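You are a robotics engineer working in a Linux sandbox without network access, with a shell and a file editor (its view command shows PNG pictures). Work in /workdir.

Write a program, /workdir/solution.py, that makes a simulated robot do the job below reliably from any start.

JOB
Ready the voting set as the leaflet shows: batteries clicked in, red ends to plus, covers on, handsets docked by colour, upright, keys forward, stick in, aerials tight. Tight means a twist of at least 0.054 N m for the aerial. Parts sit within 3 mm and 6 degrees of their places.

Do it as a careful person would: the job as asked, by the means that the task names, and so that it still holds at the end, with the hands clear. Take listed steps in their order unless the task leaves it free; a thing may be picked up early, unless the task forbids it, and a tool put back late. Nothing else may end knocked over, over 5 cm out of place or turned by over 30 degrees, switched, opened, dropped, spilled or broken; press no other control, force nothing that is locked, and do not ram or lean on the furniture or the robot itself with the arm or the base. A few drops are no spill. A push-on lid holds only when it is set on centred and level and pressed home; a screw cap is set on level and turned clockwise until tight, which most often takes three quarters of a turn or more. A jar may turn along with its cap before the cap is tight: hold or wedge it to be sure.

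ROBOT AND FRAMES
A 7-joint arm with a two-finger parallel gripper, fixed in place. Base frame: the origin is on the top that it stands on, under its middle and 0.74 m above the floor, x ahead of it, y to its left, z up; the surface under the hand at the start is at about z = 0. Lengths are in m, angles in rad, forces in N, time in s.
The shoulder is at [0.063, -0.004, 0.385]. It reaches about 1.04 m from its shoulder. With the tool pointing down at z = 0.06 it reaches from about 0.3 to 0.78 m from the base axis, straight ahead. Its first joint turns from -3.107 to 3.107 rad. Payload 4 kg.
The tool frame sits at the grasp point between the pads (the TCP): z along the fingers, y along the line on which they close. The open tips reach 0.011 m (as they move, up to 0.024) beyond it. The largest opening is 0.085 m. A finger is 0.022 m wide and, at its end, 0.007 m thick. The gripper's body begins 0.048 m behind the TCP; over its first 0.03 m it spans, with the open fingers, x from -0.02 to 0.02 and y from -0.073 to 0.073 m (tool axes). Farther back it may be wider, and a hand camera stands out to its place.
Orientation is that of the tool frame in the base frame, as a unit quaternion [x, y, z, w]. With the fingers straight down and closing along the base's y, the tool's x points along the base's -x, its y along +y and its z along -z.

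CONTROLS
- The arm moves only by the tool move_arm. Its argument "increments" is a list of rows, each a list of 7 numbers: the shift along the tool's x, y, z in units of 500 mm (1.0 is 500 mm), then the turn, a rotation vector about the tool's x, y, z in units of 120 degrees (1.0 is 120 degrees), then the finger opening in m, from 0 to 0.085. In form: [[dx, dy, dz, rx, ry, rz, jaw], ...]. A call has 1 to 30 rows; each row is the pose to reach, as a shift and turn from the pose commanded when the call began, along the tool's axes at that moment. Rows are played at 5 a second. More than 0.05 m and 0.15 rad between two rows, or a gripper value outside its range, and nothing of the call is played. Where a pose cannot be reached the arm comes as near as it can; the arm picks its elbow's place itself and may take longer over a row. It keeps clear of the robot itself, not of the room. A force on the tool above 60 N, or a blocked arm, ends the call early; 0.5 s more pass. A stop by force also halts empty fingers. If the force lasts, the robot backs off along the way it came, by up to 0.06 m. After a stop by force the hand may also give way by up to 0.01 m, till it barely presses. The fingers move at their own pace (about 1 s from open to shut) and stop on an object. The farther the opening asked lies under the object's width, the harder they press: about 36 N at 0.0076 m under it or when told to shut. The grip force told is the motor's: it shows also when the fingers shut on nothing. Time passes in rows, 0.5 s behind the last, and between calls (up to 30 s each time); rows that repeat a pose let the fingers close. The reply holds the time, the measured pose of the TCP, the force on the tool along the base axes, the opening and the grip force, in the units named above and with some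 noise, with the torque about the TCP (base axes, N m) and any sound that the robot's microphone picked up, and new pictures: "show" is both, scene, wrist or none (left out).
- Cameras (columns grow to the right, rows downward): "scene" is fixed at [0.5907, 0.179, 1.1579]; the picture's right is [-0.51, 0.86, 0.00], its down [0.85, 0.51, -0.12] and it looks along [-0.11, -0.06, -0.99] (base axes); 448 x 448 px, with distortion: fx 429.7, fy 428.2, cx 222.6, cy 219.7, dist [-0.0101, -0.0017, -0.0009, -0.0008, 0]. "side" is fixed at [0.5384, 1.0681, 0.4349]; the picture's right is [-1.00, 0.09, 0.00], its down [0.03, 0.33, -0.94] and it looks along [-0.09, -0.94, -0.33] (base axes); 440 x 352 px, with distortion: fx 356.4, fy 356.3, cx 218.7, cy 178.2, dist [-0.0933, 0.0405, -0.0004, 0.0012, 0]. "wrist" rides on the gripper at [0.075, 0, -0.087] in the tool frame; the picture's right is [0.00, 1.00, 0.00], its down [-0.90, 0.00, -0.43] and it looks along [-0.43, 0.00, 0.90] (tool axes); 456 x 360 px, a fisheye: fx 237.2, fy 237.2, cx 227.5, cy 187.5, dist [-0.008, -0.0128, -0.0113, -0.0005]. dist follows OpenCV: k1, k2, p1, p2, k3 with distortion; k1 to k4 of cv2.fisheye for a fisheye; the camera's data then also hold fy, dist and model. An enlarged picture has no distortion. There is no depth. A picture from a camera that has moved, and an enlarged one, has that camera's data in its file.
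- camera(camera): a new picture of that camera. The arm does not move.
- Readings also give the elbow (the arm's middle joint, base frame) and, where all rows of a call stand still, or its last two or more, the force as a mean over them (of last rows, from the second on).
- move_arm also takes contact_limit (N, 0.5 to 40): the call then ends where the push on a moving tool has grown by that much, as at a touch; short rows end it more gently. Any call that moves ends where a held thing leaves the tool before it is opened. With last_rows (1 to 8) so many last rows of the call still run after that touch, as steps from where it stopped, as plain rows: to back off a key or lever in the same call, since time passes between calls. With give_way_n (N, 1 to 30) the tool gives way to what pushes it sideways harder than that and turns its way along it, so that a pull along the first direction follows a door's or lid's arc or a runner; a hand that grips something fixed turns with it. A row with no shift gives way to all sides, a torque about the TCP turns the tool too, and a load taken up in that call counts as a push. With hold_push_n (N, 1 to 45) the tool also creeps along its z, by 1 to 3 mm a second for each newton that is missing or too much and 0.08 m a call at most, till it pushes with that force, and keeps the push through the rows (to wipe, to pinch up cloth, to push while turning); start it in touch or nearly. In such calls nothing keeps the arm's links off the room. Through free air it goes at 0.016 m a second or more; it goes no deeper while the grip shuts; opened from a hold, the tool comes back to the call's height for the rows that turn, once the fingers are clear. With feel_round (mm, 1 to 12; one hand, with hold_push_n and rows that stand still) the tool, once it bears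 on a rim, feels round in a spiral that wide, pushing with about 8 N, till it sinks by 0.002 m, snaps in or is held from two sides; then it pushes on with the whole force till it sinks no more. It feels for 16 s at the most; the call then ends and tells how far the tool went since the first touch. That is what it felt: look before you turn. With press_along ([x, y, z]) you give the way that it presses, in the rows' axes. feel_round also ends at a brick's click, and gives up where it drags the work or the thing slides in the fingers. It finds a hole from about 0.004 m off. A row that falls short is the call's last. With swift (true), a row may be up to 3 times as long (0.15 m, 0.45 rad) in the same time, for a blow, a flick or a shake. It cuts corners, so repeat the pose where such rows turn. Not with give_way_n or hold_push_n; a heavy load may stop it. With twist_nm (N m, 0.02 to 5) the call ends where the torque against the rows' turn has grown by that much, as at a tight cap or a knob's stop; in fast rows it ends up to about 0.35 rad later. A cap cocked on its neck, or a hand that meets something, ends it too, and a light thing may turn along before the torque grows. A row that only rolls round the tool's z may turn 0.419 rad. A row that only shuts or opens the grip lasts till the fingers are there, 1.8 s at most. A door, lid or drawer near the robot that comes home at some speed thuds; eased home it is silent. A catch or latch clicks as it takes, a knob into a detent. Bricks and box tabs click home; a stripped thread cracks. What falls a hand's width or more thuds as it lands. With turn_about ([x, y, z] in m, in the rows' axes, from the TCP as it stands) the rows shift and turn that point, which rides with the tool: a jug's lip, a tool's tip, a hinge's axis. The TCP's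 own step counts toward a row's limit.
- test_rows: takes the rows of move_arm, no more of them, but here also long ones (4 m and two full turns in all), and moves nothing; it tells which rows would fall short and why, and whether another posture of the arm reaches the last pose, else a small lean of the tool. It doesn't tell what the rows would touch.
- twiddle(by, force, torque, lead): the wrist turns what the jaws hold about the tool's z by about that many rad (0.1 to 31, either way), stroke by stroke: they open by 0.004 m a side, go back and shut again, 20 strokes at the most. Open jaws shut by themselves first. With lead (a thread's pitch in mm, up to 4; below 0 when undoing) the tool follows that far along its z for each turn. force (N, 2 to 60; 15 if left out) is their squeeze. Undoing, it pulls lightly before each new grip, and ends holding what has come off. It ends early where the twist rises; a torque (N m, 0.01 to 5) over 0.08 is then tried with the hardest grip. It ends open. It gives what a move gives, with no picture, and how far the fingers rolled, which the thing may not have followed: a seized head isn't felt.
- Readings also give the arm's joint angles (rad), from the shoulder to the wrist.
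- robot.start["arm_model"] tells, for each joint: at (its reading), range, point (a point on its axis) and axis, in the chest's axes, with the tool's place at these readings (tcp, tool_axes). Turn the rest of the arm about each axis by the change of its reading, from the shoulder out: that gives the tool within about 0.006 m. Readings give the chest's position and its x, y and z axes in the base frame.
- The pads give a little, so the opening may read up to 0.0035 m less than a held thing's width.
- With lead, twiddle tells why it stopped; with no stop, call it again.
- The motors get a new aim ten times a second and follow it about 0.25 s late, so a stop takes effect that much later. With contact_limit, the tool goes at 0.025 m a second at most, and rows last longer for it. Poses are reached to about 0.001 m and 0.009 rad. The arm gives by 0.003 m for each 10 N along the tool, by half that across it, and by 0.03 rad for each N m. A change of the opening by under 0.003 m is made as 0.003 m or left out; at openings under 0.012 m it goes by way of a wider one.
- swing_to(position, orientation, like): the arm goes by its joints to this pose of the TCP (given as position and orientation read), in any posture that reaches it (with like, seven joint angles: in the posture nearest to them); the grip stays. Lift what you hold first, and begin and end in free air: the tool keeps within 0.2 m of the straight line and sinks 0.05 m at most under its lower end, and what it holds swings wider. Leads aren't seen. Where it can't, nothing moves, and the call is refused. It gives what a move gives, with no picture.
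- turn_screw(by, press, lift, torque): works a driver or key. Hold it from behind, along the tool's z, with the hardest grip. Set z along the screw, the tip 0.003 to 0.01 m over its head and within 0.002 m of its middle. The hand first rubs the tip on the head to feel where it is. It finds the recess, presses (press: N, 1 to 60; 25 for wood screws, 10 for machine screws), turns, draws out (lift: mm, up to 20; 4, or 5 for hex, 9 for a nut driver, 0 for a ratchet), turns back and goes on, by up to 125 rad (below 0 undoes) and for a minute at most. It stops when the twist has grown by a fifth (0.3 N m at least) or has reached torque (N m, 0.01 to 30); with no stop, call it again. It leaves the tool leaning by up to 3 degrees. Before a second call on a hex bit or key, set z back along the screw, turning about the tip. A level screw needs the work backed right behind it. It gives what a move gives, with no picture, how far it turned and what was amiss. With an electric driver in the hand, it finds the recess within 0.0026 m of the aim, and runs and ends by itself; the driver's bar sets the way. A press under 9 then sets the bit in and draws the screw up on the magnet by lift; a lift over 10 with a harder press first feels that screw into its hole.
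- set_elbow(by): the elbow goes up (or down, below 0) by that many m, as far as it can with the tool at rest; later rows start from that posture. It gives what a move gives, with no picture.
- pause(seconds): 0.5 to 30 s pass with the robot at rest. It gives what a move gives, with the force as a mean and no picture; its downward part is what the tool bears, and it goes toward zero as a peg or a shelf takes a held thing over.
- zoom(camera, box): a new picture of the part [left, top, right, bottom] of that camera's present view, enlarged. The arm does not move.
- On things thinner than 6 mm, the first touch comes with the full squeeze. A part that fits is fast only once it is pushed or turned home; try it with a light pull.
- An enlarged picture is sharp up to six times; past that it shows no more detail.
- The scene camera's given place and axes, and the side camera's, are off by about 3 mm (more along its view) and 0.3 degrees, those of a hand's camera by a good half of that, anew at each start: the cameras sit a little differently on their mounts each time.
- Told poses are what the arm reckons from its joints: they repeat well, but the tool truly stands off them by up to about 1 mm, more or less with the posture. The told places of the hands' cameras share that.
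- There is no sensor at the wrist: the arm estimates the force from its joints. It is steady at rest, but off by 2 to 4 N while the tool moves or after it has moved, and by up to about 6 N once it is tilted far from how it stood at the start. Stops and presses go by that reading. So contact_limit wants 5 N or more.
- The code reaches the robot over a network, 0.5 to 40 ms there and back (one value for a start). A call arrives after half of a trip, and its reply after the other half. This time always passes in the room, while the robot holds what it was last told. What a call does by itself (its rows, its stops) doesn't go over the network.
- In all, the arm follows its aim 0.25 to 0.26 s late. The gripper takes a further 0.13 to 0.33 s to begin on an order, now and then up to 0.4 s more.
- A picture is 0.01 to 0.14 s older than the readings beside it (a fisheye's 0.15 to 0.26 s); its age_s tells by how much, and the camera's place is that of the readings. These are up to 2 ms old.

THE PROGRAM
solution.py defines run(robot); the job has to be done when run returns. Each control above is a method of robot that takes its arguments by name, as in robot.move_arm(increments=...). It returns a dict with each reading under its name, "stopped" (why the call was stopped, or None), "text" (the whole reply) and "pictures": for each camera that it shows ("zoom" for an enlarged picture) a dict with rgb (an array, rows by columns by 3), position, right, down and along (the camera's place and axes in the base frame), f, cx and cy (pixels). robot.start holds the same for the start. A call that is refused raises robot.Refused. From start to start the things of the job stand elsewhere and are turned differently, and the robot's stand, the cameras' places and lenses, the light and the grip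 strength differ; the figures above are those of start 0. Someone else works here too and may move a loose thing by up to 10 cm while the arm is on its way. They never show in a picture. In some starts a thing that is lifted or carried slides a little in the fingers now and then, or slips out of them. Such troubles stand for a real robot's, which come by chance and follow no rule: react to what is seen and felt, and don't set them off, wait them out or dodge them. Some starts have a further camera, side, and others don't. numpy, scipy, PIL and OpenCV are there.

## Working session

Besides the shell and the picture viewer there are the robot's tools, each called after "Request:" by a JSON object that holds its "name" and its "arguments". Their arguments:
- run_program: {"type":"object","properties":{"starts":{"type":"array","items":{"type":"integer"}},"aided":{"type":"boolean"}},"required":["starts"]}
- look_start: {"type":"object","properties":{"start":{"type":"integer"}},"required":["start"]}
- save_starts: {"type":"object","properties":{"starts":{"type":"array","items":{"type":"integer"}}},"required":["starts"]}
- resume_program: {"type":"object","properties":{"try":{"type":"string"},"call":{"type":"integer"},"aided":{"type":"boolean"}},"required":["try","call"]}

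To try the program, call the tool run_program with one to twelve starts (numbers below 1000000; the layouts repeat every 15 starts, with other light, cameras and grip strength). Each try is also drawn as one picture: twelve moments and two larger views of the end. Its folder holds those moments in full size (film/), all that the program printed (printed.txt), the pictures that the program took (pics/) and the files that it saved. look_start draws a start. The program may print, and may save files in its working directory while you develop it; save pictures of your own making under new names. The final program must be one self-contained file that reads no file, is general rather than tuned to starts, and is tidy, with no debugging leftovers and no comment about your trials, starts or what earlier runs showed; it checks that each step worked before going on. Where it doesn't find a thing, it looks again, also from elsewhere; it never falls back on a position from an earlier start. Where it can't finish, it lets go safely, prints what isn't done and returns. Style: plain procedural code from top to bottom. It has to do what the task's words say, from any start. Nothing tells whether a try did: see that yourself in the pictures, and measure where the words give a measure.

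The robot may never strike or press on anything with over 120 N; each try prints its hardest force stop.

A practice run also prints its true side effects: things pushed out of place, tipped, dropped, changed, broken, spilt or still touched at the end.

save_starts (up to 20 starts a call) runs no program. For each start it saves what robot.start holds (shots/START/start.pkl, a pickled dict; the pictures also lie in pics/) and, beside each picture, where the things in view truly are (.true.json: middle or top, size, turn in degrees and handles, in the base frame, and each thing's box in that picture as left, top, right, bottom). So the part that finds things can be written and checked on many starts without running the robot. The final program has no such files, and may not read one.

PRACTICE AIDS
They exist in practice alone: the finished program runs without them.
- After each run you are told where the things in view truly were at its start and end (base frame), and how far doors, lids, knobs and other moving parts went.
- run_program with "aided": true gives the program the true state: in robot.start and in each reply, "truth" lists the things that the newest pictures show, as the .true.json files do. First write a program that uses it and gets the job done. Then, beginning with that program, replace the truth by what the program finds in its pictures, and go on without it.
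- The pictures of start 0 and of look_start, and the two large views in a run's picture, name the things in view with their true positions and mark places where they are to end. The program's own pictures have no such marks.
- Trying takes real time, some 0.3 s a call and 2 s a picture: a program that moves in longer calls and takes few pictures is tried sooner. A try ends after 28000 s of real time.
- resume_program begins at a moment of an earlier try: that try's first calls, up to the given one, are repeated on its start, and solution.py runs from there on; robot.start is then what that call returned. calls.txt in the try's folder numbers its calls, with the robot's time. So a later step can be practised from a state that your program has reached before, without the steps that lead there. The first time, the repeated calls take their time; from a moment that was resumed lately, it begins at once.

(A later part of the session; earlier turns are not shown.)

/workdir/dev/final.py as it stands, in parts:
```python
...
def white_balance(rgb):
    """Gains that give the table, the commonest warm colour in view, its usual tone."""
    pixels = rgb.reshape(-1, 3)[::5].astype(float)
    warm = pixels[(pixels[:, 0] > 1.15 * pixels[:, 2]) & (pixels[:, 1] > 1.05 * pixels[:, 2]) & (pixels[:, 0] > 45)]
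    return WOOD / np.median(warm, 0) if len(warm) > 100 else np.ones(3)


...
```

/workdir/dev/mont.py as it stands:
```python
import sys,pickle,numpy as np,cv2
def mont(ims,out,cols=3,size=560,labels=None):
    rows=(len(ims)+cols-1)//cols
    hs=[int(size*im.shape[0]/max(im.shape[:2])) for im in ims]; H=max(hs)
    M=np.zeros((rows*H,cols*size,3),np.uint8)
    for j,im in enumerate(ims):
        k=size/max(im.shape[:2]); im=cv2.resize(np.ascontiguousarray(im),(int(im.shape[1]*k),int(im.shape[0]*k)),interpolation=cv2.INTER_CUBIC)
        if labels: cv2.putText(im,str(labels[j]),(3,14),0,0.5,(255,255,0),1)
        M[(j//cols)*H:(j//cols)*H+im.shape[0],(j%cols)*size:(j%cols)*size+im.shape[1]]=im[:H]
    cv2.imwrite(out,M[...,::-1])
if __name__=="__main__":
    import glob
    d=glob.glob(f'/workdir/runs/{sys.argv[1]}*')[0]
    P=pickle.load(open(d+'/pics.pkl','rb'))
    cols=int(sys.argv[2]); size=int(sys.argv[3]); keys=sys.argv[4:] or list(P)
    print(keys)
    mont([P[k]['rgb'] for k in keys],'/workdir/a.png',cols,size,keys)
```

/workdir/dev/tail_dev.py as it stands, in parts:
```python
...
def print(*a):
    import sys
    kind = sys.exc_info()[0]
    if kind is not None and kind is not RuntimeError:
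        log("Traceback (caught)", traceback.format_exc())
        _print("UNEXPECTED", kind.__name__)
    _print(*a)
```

View /workdir/dev/a.png

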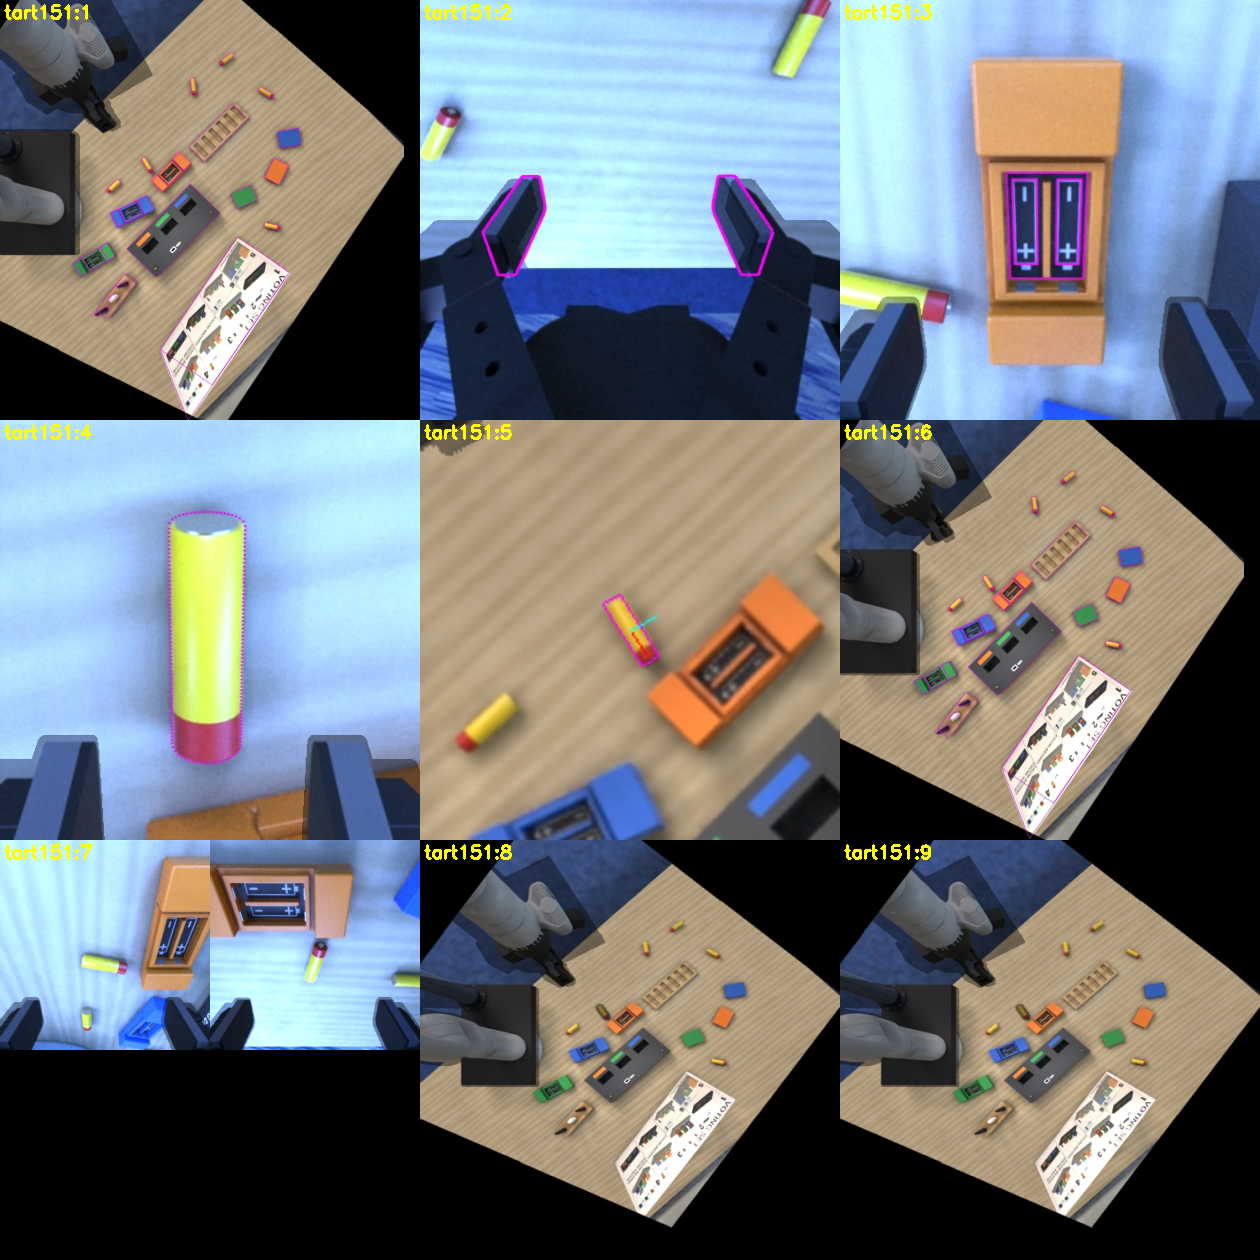

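```bash
cd /workdir/dev; cat p3_vision.py
```

```text
# ---------------------------------------------------------------- pictures

CAMERA_MOUNT = shift(0.0751, 0, -0.0867) @ turn(Y, -0.4446) @ turn(Z, 90 * DEG)
WOOD = np.array([175.0, 155.0, 125.0])
HUES = {"orange": (23, 18), "green": (135, 56), "blue": (221, 31), "yellow": (51, 15), "red": (0, 15),
        "tan": (33, 16), "brass": (42, 15)}


def camera_pose(pic):
    return pose(np.stack([pic["right"], pic["down"], pic["along"]], 1), pic["position"])


def project(pic, points):
    """The pixels at which a picture shows these points."""
    x, y, z = np.moveaxis(apply(inverse(pic["pose"]), points), -1, 0)
    d = pic.get("dist")
    if d is not None and pic["model"] == "fisheye":
        r = np.hypot(x, y) + 1e-12
        t = np.minimum(np.arctan2(r, z), 1.3)
        k = t * (1 + d[0] * t ** 2 + d[1] * t ** 4 + d[2] * t ** 6 + d[3] * t ** 8) / r
        u, v = x * k, y * k
    else:
        u, v = x / np.maximum(z, 0.005), y / np.maximum(z, 0.005)
        if d is not None:
            rr = np.minimum(u * u + v * v, 1.5)
            k = 1 + d[0] * rr + d[1] * rr ** 2 + d[4] * rr ** 3
            u, v = (u * k + 2 * d[2] * u * v + d[3] * (rr + 2 * u * u),
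                    v * k + 2 * d[3] * u * v + d[2] * (rr + 2 * v * v))
    return np.stack([pic["cx"] + pic["f"] * u, pic["cy"] + pic.get("fy", pic["f"]) * v], -1)


def sample(image, uv):
    rows = np.resize(uv.astype(np.float32), (uv.size // 1000 + 1, 500, 2))
    values = cv2.remap(image, rows, None, cv2.INTER_LINEAR, borderMode=cv2.BORDER_CONSTANT)
    return values.reshape(-1, *image.shape[2:])[:uv.size // 2].reshape(uv.shape[:-1] + image.shape[2:])


def prepared(raw, gain=1.0, mount_error=LEVEL):
    """A picture with its camera's pose corrected and its colour cast taken out."""
    pic = dict(raw)
    pic["pose"] = camera_pose(raw) @ mount_error
    pic["image"] = cv2.GaussianBlur(raw["rgb"].astype(np.float32), (0, 0), 0.7) * np.float32(gain)
    pic["hsv"] = cv2.cvtColor(pic["image"] + 3, cv2.COLOR_RGB2HSV)
    pic["seen"] = np.ones(raw["rgb"].shape[:2], np.float32)
    pic["maps"] = {}
    return pic


def white_balance(rgb):
    """Gains that give the table, the commonest warm colour in view, its usual tone."""
    pixels = rgb.reshape(-1, 3)[::5].astype(float)
    warm = pixels[(pixels[:, 0] > 1.15 * pixels[:, 2]) & (pixels[:, 1] > 1.05 * pixels[:, 2]) & (pixels[:, 0] > 45)]
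    return WOOD / np.median(warm, 0) if len(warm) > 100 else np.ones(3)


def within(values, low, high, soft):
    return np.clip(np.minimum(values - low, high - values) / soft + 0.5, 0, 1)


def likeness(pic, colour):
    """A map that falls off where this colour ends."""
    if colour not in pic["maps"]:
        hue, sat, value = cv2.split(pic["hsv"])
        if colour in HUES:
            middle, reach = HUES[colour]
            m = sat * within((hue - middle + 180) % 360 - 180, -reach, reach, 8) * np.clip(value / 25 - 0.6, 0, 1)
        elif colour == "battery":
            m = sat * np.clip(value / 25 - 0.6, 0, 1) * within(np.abs((hue + 157) % 360 - 180), 14, 42, 6)
        elif colour == "white":
            m = np.clip(1 - 2 * sat, 0, 1) * np.clip(value / 120, 0, 1)
        elif colour == "pale":
            m = 0.5 * np.log(value * (1 - sat) + 10)
        else:
            m = np.log(value + 10) * (0.5 if colour == "bright" else -0.5)
        pic["maps"][colour] = m.astype(np.float32)
    return pic["maps"][colour]


def disc(radius):
    return cv2.getStructuringElement(cv2.MORPH_ELLIPSE, (2 * radius + 1, 2 * radius + 1))


def presence(pic, colour):
    """A map from 0 to 1 of where the picture shows this colour."""
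    if (colour, "is") not in pic["maps"]:
        hue, sat, value = cv2.split(pic["hsv"])
        if colour == "table":
            m = within(hue, 20, 58, 8) * within(sat, 0.16, 0.42, 0.04) * within(value, 60, 999, 20)
        elif colour == "tan":
            m = within(hue, 22, 42, 4) * within(sat, 0.37, 0.66, 0.08) * within(value, 45, 999, 20)
        elif colour == "white":
            m = within(sat, -1, 0.18, 0.06) * within(value, 90, 999, 30)
        elif colour == "dark":
            m = within(sat, -1, 0.42, 0.1) * within(value, -99, 105, 30) * (1 - presence(pic, "table"))
        elif colour == "print":
            paper = cv2.morphologyEx(pic["image"][..., 2], cv2.MORPH_CLOSE, disc(12))
            marks = (pic["image"][..., 2] < 0.8 * paper) & (sat < 0.3) & (paper > 110) & (pic["seen"] > 0)
            m = cv2.morphologyEx(marks.astype(np.uint8), cv2.MORPH_CLOSE, disc(28))
        else:
            m = within(likeness(pic, colour), {"green": 0.33, "blue": 0.42}.get(colour, 0.52), 9, 0.16)
        pic["maps"][colour, "is"] = m.astype(np.float32)
    return pic["maps"][colour, "is"]


def draw(pic, shape, grow=0.0):
    """The pixels that a shape (in the base frame) covers, grown by so many pixels."""
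    mask = np.zeros(pic["image"].shape[:2], np.uint8)
    for points, r in shape:
        points = points[(points - pic["pose"][:3, 3]) @ pic["pose"][:3, 2] > 0.01]
        if not len(points):
            continue
        depth = np.median(np.linalg.norm(points - pic["pose"][:3, 3], axis=1))
        hull = cv2.convexHull(np.round(np.clip(project(pic, points), -3000, 3000) * 8).astype(np.int32))
        cv2.fillConvexPoly(mask, hull, 1, shift=3)
        edge = int(round(2 * (grow + r * pic["f"] / depth)))
        if edge > 1:
            cv2.polylines(mask, [hull], True, 1, edge, shift=3)
    return mask


def outline(pic, shape, T):
    """Points on a shape's outline (in its own frame), their outward normals and rounding in pixels."""
    parts = placed(shape, T)
    found = []
    for k, ((own, r), (points, _)) in enumerate(zip(shape, parts)):
        uv = project(pic, points)
        ring = cv2.convexHull(uv.astype(np.float32), returnPoints=False).ravel()
        a, b = ring, np.roll(ring, -1)
        step = uv[b] - uv[a]
        length = np.linalg.norm(step, axis=1) + 1e-9
        ends = np.cumsum(length)
        s = np.arange(1.0, ends[-1], max(2.0, ends[-1] / 160))
        i = np.searchsorted(ends, s)
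        t = 1 - (ends[i] - s) / length[i]
        spots = own[a[i]] + t[:, None] * (own[b[i]] - own[a[i]])
        seen = apply(T, spots)
        at = project(pic, seen)
        normal = step[i, ::-1] * [1, -1] / length[i, None]
        normal *= np.sign(np.sum((at - uv[ring].mean(0)) * normal, 1))[:, None]
        bulge = r * pic["f"] / np.linalg.norm(seen - pic["pose"][:3, 3], axis=1)
        free = np.ones(len(s), bool)
        if len(shape) > 1 and len(s):
            others = draw(pic, parts[:k] + parts[k + 1:]).astype(np.float32)
            free = sample(others, at + normal * (bulge[:, None] + 2.5)) < 0.3
        found.append(np.column_stack([spots, normal, bulge])[free])
    found = np.vstack(found)
    return found[:, :3], found[:, 3:5], found[:, 5]


def find_edges(pic, colour, at, normal, reach):
    """How far along each normal the colour ends, and whether it clearly does."""
    s = np.arange(-reach - 2.0, reach + 2.01, 0.5)
    line = at[:, None] + s[None, :, None] * normal[:, None]
    side = normal[:, None, ::-1] * [1, -1]
    m, rgb = (sum(sample(image, line + k * side) for k in (-1, 0, 1)) / 3
              for image in (likeness(pic, colour), pic["image"]))
    fall = np.maximum(m[:, :-8] - m[:, 8:], 0)
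    contrast = np.linalg.norm(rgb[:, 3:-5] - rgb[:, 5:-3], axis=2)
    rows = np.arange(len(at))
    k = np.argmax(fall * np.sqrt(contrast) * (1 - 0.4 * (s[4:-4] / reach) ** 2), 1)
    near = np.clip(k[:, None] + np.arange(-2, 3), 0, fall.shape[1] - 1)
    k = np.clip(near[rows, np.argmax(contrast[rows[:, None], near], 1)], 1, fall.shape[1] - 2)
    a, b, c = (contrast[rows, k + j] for j in (-1, 0, 1))
    offset = s[4 + k] + 0.5 * np.clip(0.5 * (c - a) / np.maximum(2 * b - a - c, 1e-6), -1, 1)
    return offset, (fall[rows, k] > 0.08) & (b > 3)


def fit(layers, T, slack, axes=LEVEL, reaches=(12, 7, 4, 2.5, 2)):
    """Moves a model until its outline lies on the edges in one or more pictures.

    layers lists (picture, shape, colour); slack tells how far the pose may stray along and about
    the given axes. Returns the pose and the share of the visible outline that lies on edges.
    """
    axes, slack = axes[:3, :3], np.maximum(slack, 1e-7)
    total, share = np.zeros(6), 0.0
    for reach in reaches:
        found, count = [], 0
        for pic, shape, colour in layers:
            spots, normal, bulge = outline(pic, shape, T)
            if len(spots):
                at = project(pic, apply(T, spots)) + normal * bulge[:, None]
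                visible = sample(pic["seen"][5:-5, 5:-5], at - 5) > 0.9
                offset, clear = find_edges(pic, colour, at, normal, reach)
                goal, k = np.sum(at * normal, 1) + offset - bulge, visible & clear
                found.append((pic, spots[k], normal[k], goal[k]))
                count += visible.sum()
        if sum(len(goal) for *_, goal in found) < 12:
            return T, 0.0
        for scale in (reach / 2, reach / 3, reach / 4, reach / 4):
            rows = []
            for pic, spots, normal, goal in found:
                points = apply(T, spots)
                along = np.sum(project(pic, points + 1e-5 * np.eye(4, 3)[:, None]) * normal, 2)
                slope = (along[:3] - along[3]).T / 1e-5
                rows.append(np.column_stack([slope @ axes, np.cross(points - T[:3, 3], slope) @ axes, goal - along[3]]))
            J, miss = np.vstack(rows)[:, :6] * slack, np.vstack(rows)[:, 6]
            w = 0.5 / (1 + (miss / scale) ** 2) ** 2
            step = np.linalg.solve(J.T @ (J * w[:, None]) + np.eye(6), J.T @ (w * miss) - total / slack) * slack
            total += step
            T = pose(turn(axes @ step[3:])[:3, :3] @ T[:3, :3], T[:3, 3] + axes @ step[:3])
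        share = np.sum(np.abs(miss) < 1.2) / max(count, 30)
    return T, share


def hide(pic, shape, grow=3):
    """Marks what a shape (in the base frame) covers as not to be looked at."""
    pic["seen"] = pic["seen"] * (1 - draw(pic, shape, grow))


def level_of(pic, image, points):
    """The mean of a map over the last but one axis of the points, as far as they are seen, and the seen share."""
    uv = project(pic, points)
    seen = sample(pic["seen"], uv)
    return np.sum(sample(image, uv) * seen, -1) / np.maximum(seen.sum(-1), 1), seen.mean(-1)


def probes(kind, colour, how):
    """Where a thing resting at the origin shows which colour, and the rings round it that do not."""
    x, y, z = np.abs(how[:3, :3]) @ HALF[kind]
    inside = [(rectangle(x - min(0.003, x / 2), y - min(0.003, y / 2), 2 * z), colour)]
    rings = [rectangle(x + 0.006, y + 0.006, level) for level in (0, 2 * z)]
    if kind == "battery":
        inside = [(grid(range(-21, 12, 4), (-4, 0, 4), (11,)) * MM, "yellow"),
                  (grid((17, 20), (-3, 3), (11,)) * MM, "red")]
    elif kind == "leaflet":
        inside = [(apply(SHEET, grid(range(-180, 181, 40), range(-130, 131, 37), (0,)) * MM), colour)]
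        rings = [apply(SHEET, rectangle(0.215, 0.156, 0, 60))]
    elif kind in ("stick", "aerial") and z > y and z > x:
        inside = [(grid((-2 * MM, 2 * MM), (0,), np.linspace(0.7 * z, 1.9 * z, 8)), colour)]
        rings = [rectangle(x + 0.006, y + 0.006, level, 16) for level in (0.6 * z, 2 * z)]
    return inside, rings


def match(pic, colour, inside, rings, spots, yaw):
    """How well the picture shows a thing, given by its probes, at each spot."""
    levels = [level_of(pic, presence(pic, c), spots[:, None] + apply(turn(Z, yaw), points)) for points, c in inside]
    beyond = []
    for ring in rings:
        uv = project(pic, spots[:, None] + apply(turn(Z, yaw), ring))
        beyond.append(sample(presence(pic, colour), uv) * sample(pic["seen"], uv))
    return np.mean([level * np.minimum(1, seen / 0.7) for level, seen in levels], 0) - np.min(beyond, 0).mean(1)


def search(pic, kind, colour, how, spots, headings=(-np.pi, np.pi)):
    """The pose, near one of the spots, in which a resting thing suits the picture best, and how well."""
    inside, rings = probes(kind, colour, how)
    points, step = inside[0][0], search_step(kind)
    yaws = np.arange(*headings, 2 * np.pi / (5 * np.abs(points[:, :2]).max() // step + 8))
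    cloud = np.array([apply(turn(Z, 2.4 * k), point) for k, point in enumerate(points[:32])])
    hint = np.prod(level_of(pic, presence(pic, colour), spots[:, None] + cloud), 0)
    spots = spots[np.argsort(-hint)[:min(2000, np.sum(hint > 0.08))]]
    best, score = None, 0.0
    for _ in range(3 if len(spots) else 0):
        for yaw in yaws:
            value = match(pic, colour, inside, rings, spots, yaw)
            if kind == "leaflet":
                value -= spots @ turn(Z, yaw)[:3, 1] < 0.1
            if value.max() > score:
                best, score = (spots[value.argmax()], yaw), value.max()
        if best is None:
            break
        step /= 2.5
        spots = best[0] + grid(range(-2, 3), range(-2, 3), (0,)) * step
        yaws = best[1] + np.arange(-2, 3) * (yaws[1] - yaws[0]) / 2.5
    return (None, 0.0) if best is None else (resting(kind, how, *best[0], best[1]), score)


def search_step(kind):
    return float(np.clip(0.25 * np.sort(HALF[kind])[1], 0.004, 0.015))


def resting(kind, how, x, y, floor, yaw):
    return flat(x, y, floor + np.abs(how[2, :3]) @ HALF[kind], yaw) @ how
```

```bash
cd /workdir/dev; ls /workdir/runs/051_start151/pics | head -14; cat > t_wb.py <<'E'
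from ld import *
import json
rows=[]
for d in sorted(glob.glob('/workdir/runs/04[2-9]*')+glob.glob('/workdir/runs/05*')):
    run=d.split('/')[-1]
    ws=sorted(glob.glob(d+'/pics/*_wrist.png')); ss=sorted(glob.glob(d+'/pics/*_scene.png'))
    if len(ws)<2 or not ss: continue
    out=[run]
    for f in (ws[1], ss[0]):
        rgb=cv2.imread(f)[...,::-1]
        h,w=rgb.shape[:2]
        c=rgb[h//4:h//2, w//3:2*w//3] if 'wrist' in f else rgb[h//3:2*h//3, w//3:2*w//3]
        m=np.median(c.reshape(-1,3),0); g=F.white_balance(rgb)
        out.append('%s rb %.2f gb %.2f -> %s'%(m.astype(int), m[0]/m[2], m[1]/m[2], (m*g).astype(int)))
        if 'wrist' in f: key=m[0]/m[2]
    rows.append((key,' | '.join(out)))
rows.sort()
for k,r in rows[:14]+rows[-8:]: print(r)
print(len(rows))
E
python3 t_wb.py; grep -n "white_balance\|\"gain\"" p*.py
```

```text
000_scene.json
000_scene.png
000_side.json
000_side.png
000_wrist.json
000_wrist.png
005_zoom.json
005_zoom.png
006_zoom.json
006_zoom.png
007_zoom.json
007_zoom.png
008_zoom.json
008_zoom.png
051_start151 | [159 185 168] rb 0.95 gb 1.10 -> [200 256 355] | [114 107  88] rb 1.30 gb 1.22 -> [152 133 111]
043_start49 | [137 126 118] rb 1.16 gb 1.07 -> [166 150 136] | [95 94 80] rb 1.19 gb 1.18 -> [153 144 120]
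044_start50 | [154 153 131] rb 1.18 gb 1.17 -> [180 162 134] | [115 108  87] rb 1.32 gb 1.24 -> [150 128 100]
049_start125 | [128 126 107] rb 1.20 gb 1.18 -> [179 161 132] | [108  93  72] rb 1.50 gb 1.29 -> [146 123  98]
051_start152 | [189 186 157] rb 1.20 gb 1.18 -> [184 169 139] | [121 106  88] rb 1.38 gb 1.20 -> [145 126 102]
049_start123 | [110 109  90] rb 1.22 gb 1.21 -> [178 156 126] | [105  95  82] rb 1.28 gb 1.16 -> [150 130 105]
049_start129 | [132 130 108] rb 1.22 gb 1.20 -> [176 156 125] | [94 89 72] rb 1.31 gb 1.24 -> [156 140 112]
047_start106 | [172 164 139] rb 1.24 gb 1.18 -> [179 160 133] | [105  97  80] rb 1.31 gb 1.21 -> [155 133 106]
044_start35 | [103 100  83] rb 1.24 gb 1.20 -> [183 164 133] | [116 108  89] rb 1.30 gb 1.21 -> [161 140 112]
042_start43 | [195 187 157] rb 1.24 gb 1.19 -> [179 161 131] | [106  93  73] rb 1.45 gb 1.27 -> [144 126  99]
046_start101 | [123 116  99] rb 1.24 gb 1.17 -> [176 156 126] | [137 128 111] rb 1.23 gb 1.15 -> [178 156 127]
046_start104 | [168 164 135] rb 1.24 gb 1.21 -> [176 155 125] | [143 139 115] rb 1.24 gb 1.21 -> [173 151 121]
051_start154 | [120 114  96] rb 1.25 gb 1.19 -> [181 163 133] | [106  99  87] rb 1.22 gb 1.14 -> [149 132 110]
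042_start36 | [119 112  95] rb 1.25 gb 1.18 -> [184 165 136] | [119 106  89] rb 1.34 gb 1.19 -> [170 148 120]
050_start145 | [142 114  91] rb 1.56 gb 1.25 -> [192 151 121] | [98 90 72] rb 1.36 gb 1.25 -> [144 127 101]
049_start128 | [135 120  86] rb 1.57 gb 1.40 -> [181 161 127] | [83 74 55] rb 1.51 gb 1.35 -> [129 113  89]
051_start148 | [149 128  93] rb 1.60 gb 1.38 -> [171 150 118] | [113  96  72] rb 1.57 gb 1.33 -> [145 124  97]
049_start130 | [172 129 106] rb 1.62 gb 1.22 -> [182 132 106] | [115 105  85] rb 1.35 gb 1.24 -> [150 132 106]
050_start141 | [140 123  85] rb 1.65 gb 1.45 -> [165 142 106] | [101  89  64] rb 1.58 gb 1.39 -> [140 123  97]
049_start132 | [149 122  86] rb 1.73 gb 1.42 -> [176 153 123] | [100  87  62] rb 1.61 gb 1.40 -> [147 128  98]
050_start140 | [163 129  94] rb 1.73 gb 1.37 -> [177 157 126] | [100  89  73] rb 1.37 gb 1.22 -> [137 119  98]
049_start133 | [122  93  67] rb 1.82 gb 1.39 -> [175 139 106] | [139 124 101] rb 1.38 gb 1.23 -> [144 124 101]
88
p3_vision.py:51:def white_balance(rgb):
p6_looking.py:32:    pic = prepared(raw, bot["gain"], bot["mount error"])
p6_looking.py:71:    gain = white_balance(rgb * (seen > 0.99)[..., None])
p6_looking.py:429:            bot["gain"] = white_balance(wide_view()["rgb"])
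p8_job.py:331:                "gain": np.ones(3), "mount error": LEVEL, "scene error": np.zeros(3), "calibrated": False})
```

Request:
{"name": "save_starts", "arguments": {"starts": [5000,5001,5002,5003,5004,5005,5006,5007,5008,5009,5010,5011,5012,5013,5014,5015,5016,5017,5018,5019]}}

```text
shots/5000: start.pkl, pics/000_scene.true.json, pics/000_wrist.true.json, pics/000_side.true.json
shots/5001: start.pkl, pics/000_scene.true.json, pics/000_wrist.true.json, pics/000_side.true.json
shots/5002: start.pkl, pics/000_scene.true.json, pics/000_wrist.true.json, pics/000_side.true.json
shots/5003: start.pkl, pics/000_scene.true.json, pics/000_wrist.true.json, pics/000_side.true.json
shots/5004: start.pkl, pics/000_scene.true.json, pics/000_wrist.true.json, pics/000_side.true.json
shots/5005: start.pkl, pics/000_scene.true.json, pics/000_wrist.true.json, pics/000_side.true.json
shots/5006: start.pkl, pics/000_scene.true.json, pics/000_wrist.true.json, pics/000_side.true.json
shots/5007: start.pkl, pics/000_scene.true.json, pics/000_wrist.true.json, pics/000_side.true.json
shots/5008: start.pkl, pics/000_scene.true.json, pics/000_wrist.true.json, pics/000_side.true.json
shots/5009: start.pkl, pics/000_scene.true.json, pics/000_wrist.true.json, pics/000_side.true.json
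shots/5010: start.pkl, pics/000_scene.true.json, pics/000_wrist.true.json, pics/000_side.true.json
shots/5011: start.pkl, pics/000_scene.true.json, pics/000_wrist.true.json, pics/000_side.true.json
shots/5012: start.pkl, pics/000_scene.true.json, pics/000_wrist.true.json, pics/000_side.true.json
shots/5013: start.pkl, pics/000_scene.true.json, pics/000_wrist.true.json, pics/000_side.true.json
shots/5014: start.pkl, pics/000_scene.true.json, pics/000_wrist.true.json, pics/000_side.true.json
shots/5015: start.pkl, pics/000_scene.true.json, pics/000_wrist.true.json, pics/000_side.true.json
shots/5016: start.pkl, pics/000_scene.true.json, pics/000_wrist.true.json, pics/000_side.true.json
shots/5017: start.pkl, pics/000_scene.true.json, pics/000_wrist.true.json, pics/000_side.true.json
shots/5018: start.pkl, pics/000_scene.true.json, pics/000_wrist.true.json, pics/000_side.true.json
shots/5019: start.pkl, pics/000_scene.true.json, pics/000_wrist.true.json, pics/000_side.true.json
```

```bash
cd /workdir/dev; cat p6b_fallen.py | head -120; grep -n '"rgb"' p*.py
```

```text
# ---------------------------------------------------------------- finding what has fallen

def relief(skip):
    """A map of the heights of the things that have been found, a millimetre to the pixel."""
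    heights = np.zeros((1600, 1400), np.float32)
    for name, thing in world.items():
        if thing["pose"] is None or name == "leaflet" or name in skip:
            continue
        parts = sorted(body_of(name), key=lambda part: part[0][:, 2].max())
        if thing["pose"][2, 2] > 0.9:
            parts += placed(HOLLOWS.get(model_of(name), []), thing["pose"])
        layer = np.zeros_like(heights)
        for points, r in parts:
            rim = np.vstack([points[:, :2] + r * d for d in grid((-1, 1), (-1, 1), (0,))[:, :2] * 0.7])
            cv2.fillConvexPoly(layer, cv2.convexHull(np.round(rim / MM + (300, 800)).astype(np.int32)),
                               float(points[:, 2].max() + r))
        heights = np.maximum(heights, cv2.erode(layer, disc(2)) if name == "dock" else layer)
    return heights


def under(heights, points):
    """The heights of a relief under these points."""
    columns = np.clip(points[..., 0] / MM + 300.5, 0, 1399).astype(int)
    return heights[np.clip(points[..., 1] / MM + 800.5, 0, 1599).astype(int), columns]


def skin(name, dice, count=1200):
    """Points strewn over a thing's surface, their normals, and for each colour how much each point should show it."""
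    kind, colour = world[name]["kind"], world[name]["colour"]
    triangles, normals = [], []
    for points, r in SHAPES[kind] + [PLUG] * (kind == "stick"):
        hull = ConvexHull(points + r * np.sign(points - points.mean(0)) * 0.7)
        triangles.append(hull.points[hull.simplices])
        normals.append(hull.equations[:, :3])
    triangles, normals = np.vstack(triangles), np.vstack(normals)
    areas = np.linalg.norm(np.cross(*(triangles[:, 1:] - triangles[:, :1]).transpose(1, 0, 2)), axis=1)
    k = dice.choice(len(areas), count, p=areas / areas.sum())
    points = np.einsum("ni,nij->nj", dice.dirichlet((1, 1, 1), count), triangles[k])
    x, y, z = points.T / MM
    paint = {colour: np.ones(count)}
    if kind == "battery":
        paint = {"yellow": 1.0 * (x < 13), "red": 1.0 * (x >= 13)}
    elif kind == "stick":
        paint[colour][z < -12] = 0
    elif kind == "handset":
        inlay = (z < -10.5) & (np.abs(x - 12.5) < 42) & (np.abs(y) < 20)
        if model_of(name) == "open handset":
            inlay |= (z > 10.5) & (np.abs(x - 3) < 27) & (np.abs(y) < 17)
            points[(z > 2) & (np.abs(x - 3) < 33), 2] = 0.002
        paint = {colour: np.where(inlay, -0.35, 1), "table": -0.45 * inlay}
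    return points, normals[k], paint


def look_alikes(pic, colour):
    """A map of where known things may show this colour."""
    known = np.zeros(pic["seen"].shape, np.uint8)
    for name, thing in world.items():
        if thing["pose"] is None:
            continue
        alike = thing["colour"] in (colour, "print", {"red": "yellow", "orange": "tan"}.get(colour))
        rounding = 0.012 * (name == "leaflet")
        mask = draw(pic, [(points, r + rounding) for points, r in body_of(name) if alike], 2)
        if thing["kind"] == "handset" and apply(inverse(thing["pose"]), pic["pose"][:3, 3])[2] < 0:
            mask |= draw(pic, placed([KEYS], thing["pose"]), 2)
        elif model_of(name) == "open handset" and colour in COLOURS:
            mask &= 1 - draw(pic, placed(CELLS, thing["pose"]))
        elif name == "dock":
            mask &= 1 - draw(pic, placed(DOCK_TOP, thing["pose"]))
            mask |= draw(pic, placed(DOCK_MARKS + DOCK_SLOTS, thing["pose"]), 2)
        known |= mask
    return known.astype(np.float32)


def evidence(pic, colour):
    """A map: 1 where a picture shows a colour that no known thing accounts for, -1 where it does not show it."""
    shown = 2 * presence(pic, colour) - 1
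    if colour == "blue":
        shown = np.maximum(shown, 1.5 * within(likeness(pic, colour), 0.28, 9, 0.08) * (pic["hsv"][..., 2] > 80) - 1)
    if colour == "dark" and world["dock"]["pose"] is not None:
        value = pic["hsv"][..., 2]
        top = draw(pic, placed(DOCK_TOP, world["dock"]["pose"])) * presence(pic, colour) * pic["seen"] > 0.9
        if top.any():
            shown[top] = 2 * within(value[top] / np.median(value[top]), -9, 0.72, 0.2) - 1
    return np.minimum(shown, 1 - look_alikes(pic, colour)) * pic["seen"]


def suit(views, heights, model, R, xy):
    """Lets a thing, turned by R, sink onto the relief at xy.

    Returns its height, how much of it the views bear out, and how much of it they should show.
    """
    points, normals, paint = model
    P = points @ R.transpose(0, 2, 1) + np.pad(xy, ((0, 0), (0, 1)))[:, None]
    z = (under(heights, P) - P[..., 2]).max(1)
    P[..., 2] += z[:, None]
    support, area = 0, 0
    for pic, maps in views:
        toward = pic["pose"][:3, 3] - P
        depth = np.linalg.norm(toward, axis=2)
        toward /= depth[..., None]
        squareness = np.sum(normals @ R.transpose(0, 2, 1) * toward, 2)
        weight = np.maximum(squareness, 0) * (np.median(depth[:, 0]) / depth) ** 2
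        for step in (0.005, 0.015, 0.04, 0.08):
            on_ray = P + step * toward
            weight *= under(heights, on_ray) < on_ray[..., 2] + 0.003
        uv = project(pic, P)
        support += sum(np.mean(sample(maps[colour], uv) * weight * share, 1) for colour, share in paint.items())
        area += np.mean(weight, 1)
    return z, 4 * support / len(views), 4 * area / len(views)


def open_ground(spots):
    """Which of the spots lie on the table, and neither in the robot's foot nor under the leaflet."""
    free = (np.linalg.norm(spots[:, :2], axis=1) > 0.13) & (inland(spots) > -0.06)
    if world["leaflet"]["pose"] is not None:
        x, y, _ = apply(inverse(world["leaflet"]["pose"]), spots).T
        free &= y < np.where(np.abs(x) < 0.22, 0.02, 0.18)
    return free
p3_vision.py:44:    pic["image"] = cv2.GaussianBlur(raw["rgb"].astype(np.float32), (0, 0), 0.7) * np.float32(gain)
p3_vision.py:46:    pic["seen"] = np.ones(raw["rgb"].shape[:2], np.float32)
p6_looking.py:51:    size = np.array(view["rgb"].shape[1::-1])
p6_looking.py:65:        total = total + sample(pic["rgb"].astype(np.float32), uv)
p6_looking.py:208:    rows, columns = bot["robot"].start["pictures"]["scene"]["rgb"].shape[:2]
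p6_looking.py:429:            bot["gain"] = white_balance(wide_view()["rgb"])
```

Request:
{"name": "save_starts", "arguments": {"starts": [5020,5021,5022,5023,5024,5025,5026,5027,5028,5029,5030,5031,5032,5033,5034,5035,5036,5037,5038,5039]}}

```text
shots/5020: start.pkl, pics/000_scene.true.json, pics/000_wrist.true.json, pics/000_side.true.json
shots/5021: start.pkl, pics/000_scene.true.json, pics/000_wrist.true.json, pics/000_side.true.json
shots/5022: start.pkl, pics/000_scene.true.json, pics/000_wrist.true.json, pics/000_side.true.json
shots/5023: start.pkl, pics/000_scene.true.json, pics/000_wrist.true.json, pics/000_side.true.json
shots/5024: start.pkl, pics/000_scene.true.json, pics/000_wrist.true.json, pics/000_side.true.json
shots/5025: start.pkl, pics/000_scene.true.json, pics/000_wrist.true.json, pics/000_side.true.json
shots/5026: start.pkl, pics/000_scene.true.json, pics/000_wrist.true.json, pics/000_side.true.json
shots/5027: start.pkl, pics/000_scene.true.json, pics/000_wrist.true.json, pics/000_side.true.json
shots/5028: start.pkl, pics/000_scene.true.json, pics/000_wrist.true.json, pics/000_side.true.json
shots/5029: start.pkl, pics/000_scene.true.json, pics/000_wrist.true.json, pics/000_side.true.json
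shots/5030: start.pkl, pics/000_scene.true.json, pics/000_wrist.true.json, pics/000_side.true.json
shots/5031: start.pkl, pics/000_scene.true.json, pics/000_wrist.true.json, pics/000_side.true.json
shots/5032: start.pkl, pics/000_scene.true.json, pics/000_wrist.true.json, pics/000_side.true.json
shots/5033: start.pkl, pics/000_scene.true.json, pics/000_wrist.true.json, pics/000_side.true.json
shots/5034: start.pkl, pics/000_scene.true.json, pics/000_wrist.true.json, pics/000_side.true.json
shots/5035: start.pkl, pics/000_scene.true.json, pics/000_wrist.true.json, pics/000_side.true.json
shots/5036: start.pkl, pics/000_scene.true.json, pics/000_wrist.true.json, pics/000_side.true.json
shots/5037: start.pkl, pics/000_scene.true.json, pics/000_wrist.true.json, pics/000_side.true.json
shots/5038: start.pkl, pics/000_scene.true.json, pics/000_wrist.true.json, pics/000_side.true.json
shots/5039: start.pkl, pics/000_scene.true.json, pics/000_wrist.true.json, pics/000_side.true.json
```

Request:
{"name": "save_starts", "arguments": {"starts": [5040,5041,5042,5043,5044,5045,5046,5047,5048,5049,5050,5051,5052,5053,5054,5055,5056,5057,5058,5059]}}

```text
shots/5040: start.pkl, pics/000_scene.true.json, pics/000_wrist.true.json, pics/000_side.true.json
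shots/5041: start.pkl, pics/000_scene.true.json, pics/000_wrist.true.json, pics/000_side.true.json
shots/5042: start.pkl, pics/000_scene.true.json, pics/000_wrist.true.json, pics/000_side.true.json
shots/5043: start.pkl, pics/000_scene.true.json, pics/000_wrist.true.json, pics/000_side.true.json
shots/5044: start.pkl, pics/000_scene.true.json, pics/000_wrist.true.json, pics/000_side.true.json
shots/5045: start.pkl, pics/000_scene.true.json, pics/000_wrist.true.json, pics/000_side.true.json
shots/5046: start.pkl, pics/000_scene.true.json, pics/000_wrist.true.json, pics/000_side.true.json
shots/5047: start.pkl, pics/000_scene.true.json, pics/000_wrist.true.json, pics/000_side.true.json
shots/5048: start.pkl, pics/000_scene.true.json, pics/000_wrist.true.json, pics/000_side.true.json
shots/5049: start.pkl, pics/000_scene.true.json, pics/000_wrist.true.json, pics/000_side.true.json
shots/5050: start.pkl, pics/000_scene.true.json, pics/000_wrist.true.json, pics/000_side.true.json
shots/5051: start.pkl, pics/000_scene.true.json, pics/000_wrist.true.json, pics/000_side.true.json
shots/5052: start.pkl, pics/000_scene.true.json, pics/000_wrist.true.json, pics/000_side.true.json
shots/5053: start.pkl, pics/000_scene.true.json, pics/000_wrist.true.json, pics/000_side.true.json
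shots/5054: start.pkl, pics/000_scene.true.json, pics/000_wrist.true.json, pics/000_side.true.json
shots/5055: start.pkl, pics/000_scene.true.json, pics/000_wrist.true.json, pics/000_side.true.json
shots/5056: start.pkl, pics/000_scene.true.json, pics/000_wrist.true.json, pics/000_side.true.json
shots/5057: start.pkl, pics/000_scene.true.json, pics/000_wrist.true.json, pics/000_side.true.json
shots/5058: start.pkl, pics/000_scene.true.json, pics/000_wrist.true.json, pics/000_side.true.json
shots/5059: start.pkl, pics/000_scene.true.json, pics/000_wrist.true.json, pics/000_side.true.json
```

Request:
{"name": "save_starts", "arguments": {"starts": [5060,5061,5062,5063,5064,5065,5066,5067,5068,5069,5070,5071,5072,5073,5074,5075,5076,5077,5078,5079]}}

```text
shots/5060: start.pkl, pics/000_scene.true.json, pics/000_wrist.true.json, pics/000_side.true.json
shots/5061: start.pkl, pics/000_scene.true.json, pics/000_wrist.true.json, pics/000_side.true.json
shots/5062: start.pkl, pics/000_scene.true.json, pics/000_wrist.true.json, pics/000_side.true.json
shots/5063: start.pkl, pics/000_scene.true.json, pics/000_wrist.true.json, pics/000_side.true.json
shots/5064: start.pkl, pics/000_scene.true.json, pics/000_wrist.true.json, pics/000_side.true.json
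shots/5065: start.pkl, pics/000_scene.true.json, pics/000_wrist.true.json, pics/000_side.true.json
shots/5066: start.pkl, pics/000_scene.true.json, pics/000_wrist.true.json, pics/000_side.true.json
shots/5067: start.pkl, pics/000_scene.true.json, pics/000_wrist.true.json, pics/000_side.true.json
shots/5068: start.pkl, pics/000_scene.true.json, pics/000_wrist.true.json, pics/000_side.true.json
shots/5069: start.pkl, pics/000_scene.true.json, pics/000_wrist.true.json, pics/000_side.true.json
shots/5070: start.pkl, pics/000_scene.true.json, pics/000_wrist.true.json, pics/000_side.true.json
shots/5071: start.pkl, pics/000_scene.true.json, pics/000_wrist.true.json, pics/000_side.true.json
shots/5072: start.pkl, pics/000_scene.true.json, pics/000_wrist.true.json, pics/000_side.true.json
shots/5073: start.pkl, pics/000_scene.true.json, pics/000_wrist.true.json, pics/000_side.true.json
shots/5074: start.pkl, pics/000_scene.true.json, pics/000_wrist.true.json, pics/000_side.true.json
shots/5075: start.pkl, pics/000_scene.true.json, pics/000_wrist.true.json, pics/000_side.true.json
shots/5076: start.pkl, pics/000_scene.true.json, pics/000_wrist.true.json, pics/000_side.true.json
shots/5077: start.pkl, pics/000_scene.true.json, pics/000_wrist.true.json, pics/000_side.true.json
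shots/5078: start.pkl, pics/000_scene.true.json, pics/000_wrist.true.json, pics/000_side.true.json
shots/5079: start.pkl, pics/000_scene.true.json, pics/000_wrist.true.json, pics/000_side.true.json
```

Request:
{"name": "save_starts", "arguments": {"starts": [5080,5081,5082,5083,5084,5085,5086,5087,5088,5089,5090,5091,5092,5093,5094,5095,5096,5097,5098,151]}}

```text
shots/5080: start.pkl, pics/000_scene.true.json, pics/000_wrist.true.json, pics/000_side.true.json
shots/5081: start.pkl, pics/000_scene.true.json, pics/000_wrist.true.json, pics/000_side.true.json
shots/5082: start.pkl, pics/000_scene.true.json, pics/000_wrist.true.json, pics/000_side.true.json
shots/5083: start.pkl, pics/000_scene.true.json, pics/000_wrist.true.json, pics/000_side.true.json
shots/5084: start.pkl, pics/000_scene.true.json, pics/000_wrist.true.json, pics/000_side.true.json
shots/5085: start.pkl, pics/000_scene.true.json, pics/000_wrist.true.json, pics/000_side.true.json
shots/5086: start.pkl, pics/000_scene.true.json, pics/000_wrist.true.json, pics/000_side.true.json
shots/5087: start.pkl, pics/000_scene.true.json, pics/000_wrist.true.json, pics/000_side.true.json
shots/5088: start.pkl, pics/000_scene.true.json, pics/000_wrist.true.json, pics/000_side.true.json
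shots/5089: start.pkl, pics/000_scene.true.json, pics/000_wrist.true.json, pics/000_side.true.json
shots/5090: start.pkl, pics/000_scene.true.json, pics/000_wrist.true.json, pics/000_side.true.json
shots/5091: start.pkl, pics/000_scene.true.json, pics/000_wrist.true.json, pics/000_side.true.json
shots/5092: start.pkl, pics/000_scene.true.json, pics/000_wrist.true.json, pics/000_side.true.json
shots/5093: start.pkl, pics/000_scene.true.json, pics/000_wrist.true.json, pics/000_side.true.json
shots/5094: start.pkl, pics/000_scene.true.json, pics/000_wrist.true.json, pics/000_side.true.json
shots/5095: start.pkl, pics/000_scene.true.json, pics/000_wrist.true.json, pics/000_side.true.json
shots/5096: start.pkl, pics/000_scene.true.json, pics/000_wrist.true.json, pics/000_side.true.json
shots/5097: start.pkl, pics/000_scene.true.json, pics/000_wrist.true.json, pics/000_side.true.json
shots/5098: start.pkl, pics/000_scene.true.json, pics/000_wrist.true.json, pics/000_side.true.json
shots/151: start.pkl, pics/000_scene.true.json, pics/000_wrist.true.json, pics/000_side.true.json
```

```bash
cd /workdir/dev; ls ../shots | wc -l; git status 2>/dev/null | head -3; diff <(cat p1_geometry.py p2_arm.py p3_vision.py p4_space.py p5_plans.py p6_looking.py p6b_fallen.py p7_handling.py p8_job.py) final.py && echo same
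```

```text
125
same
```

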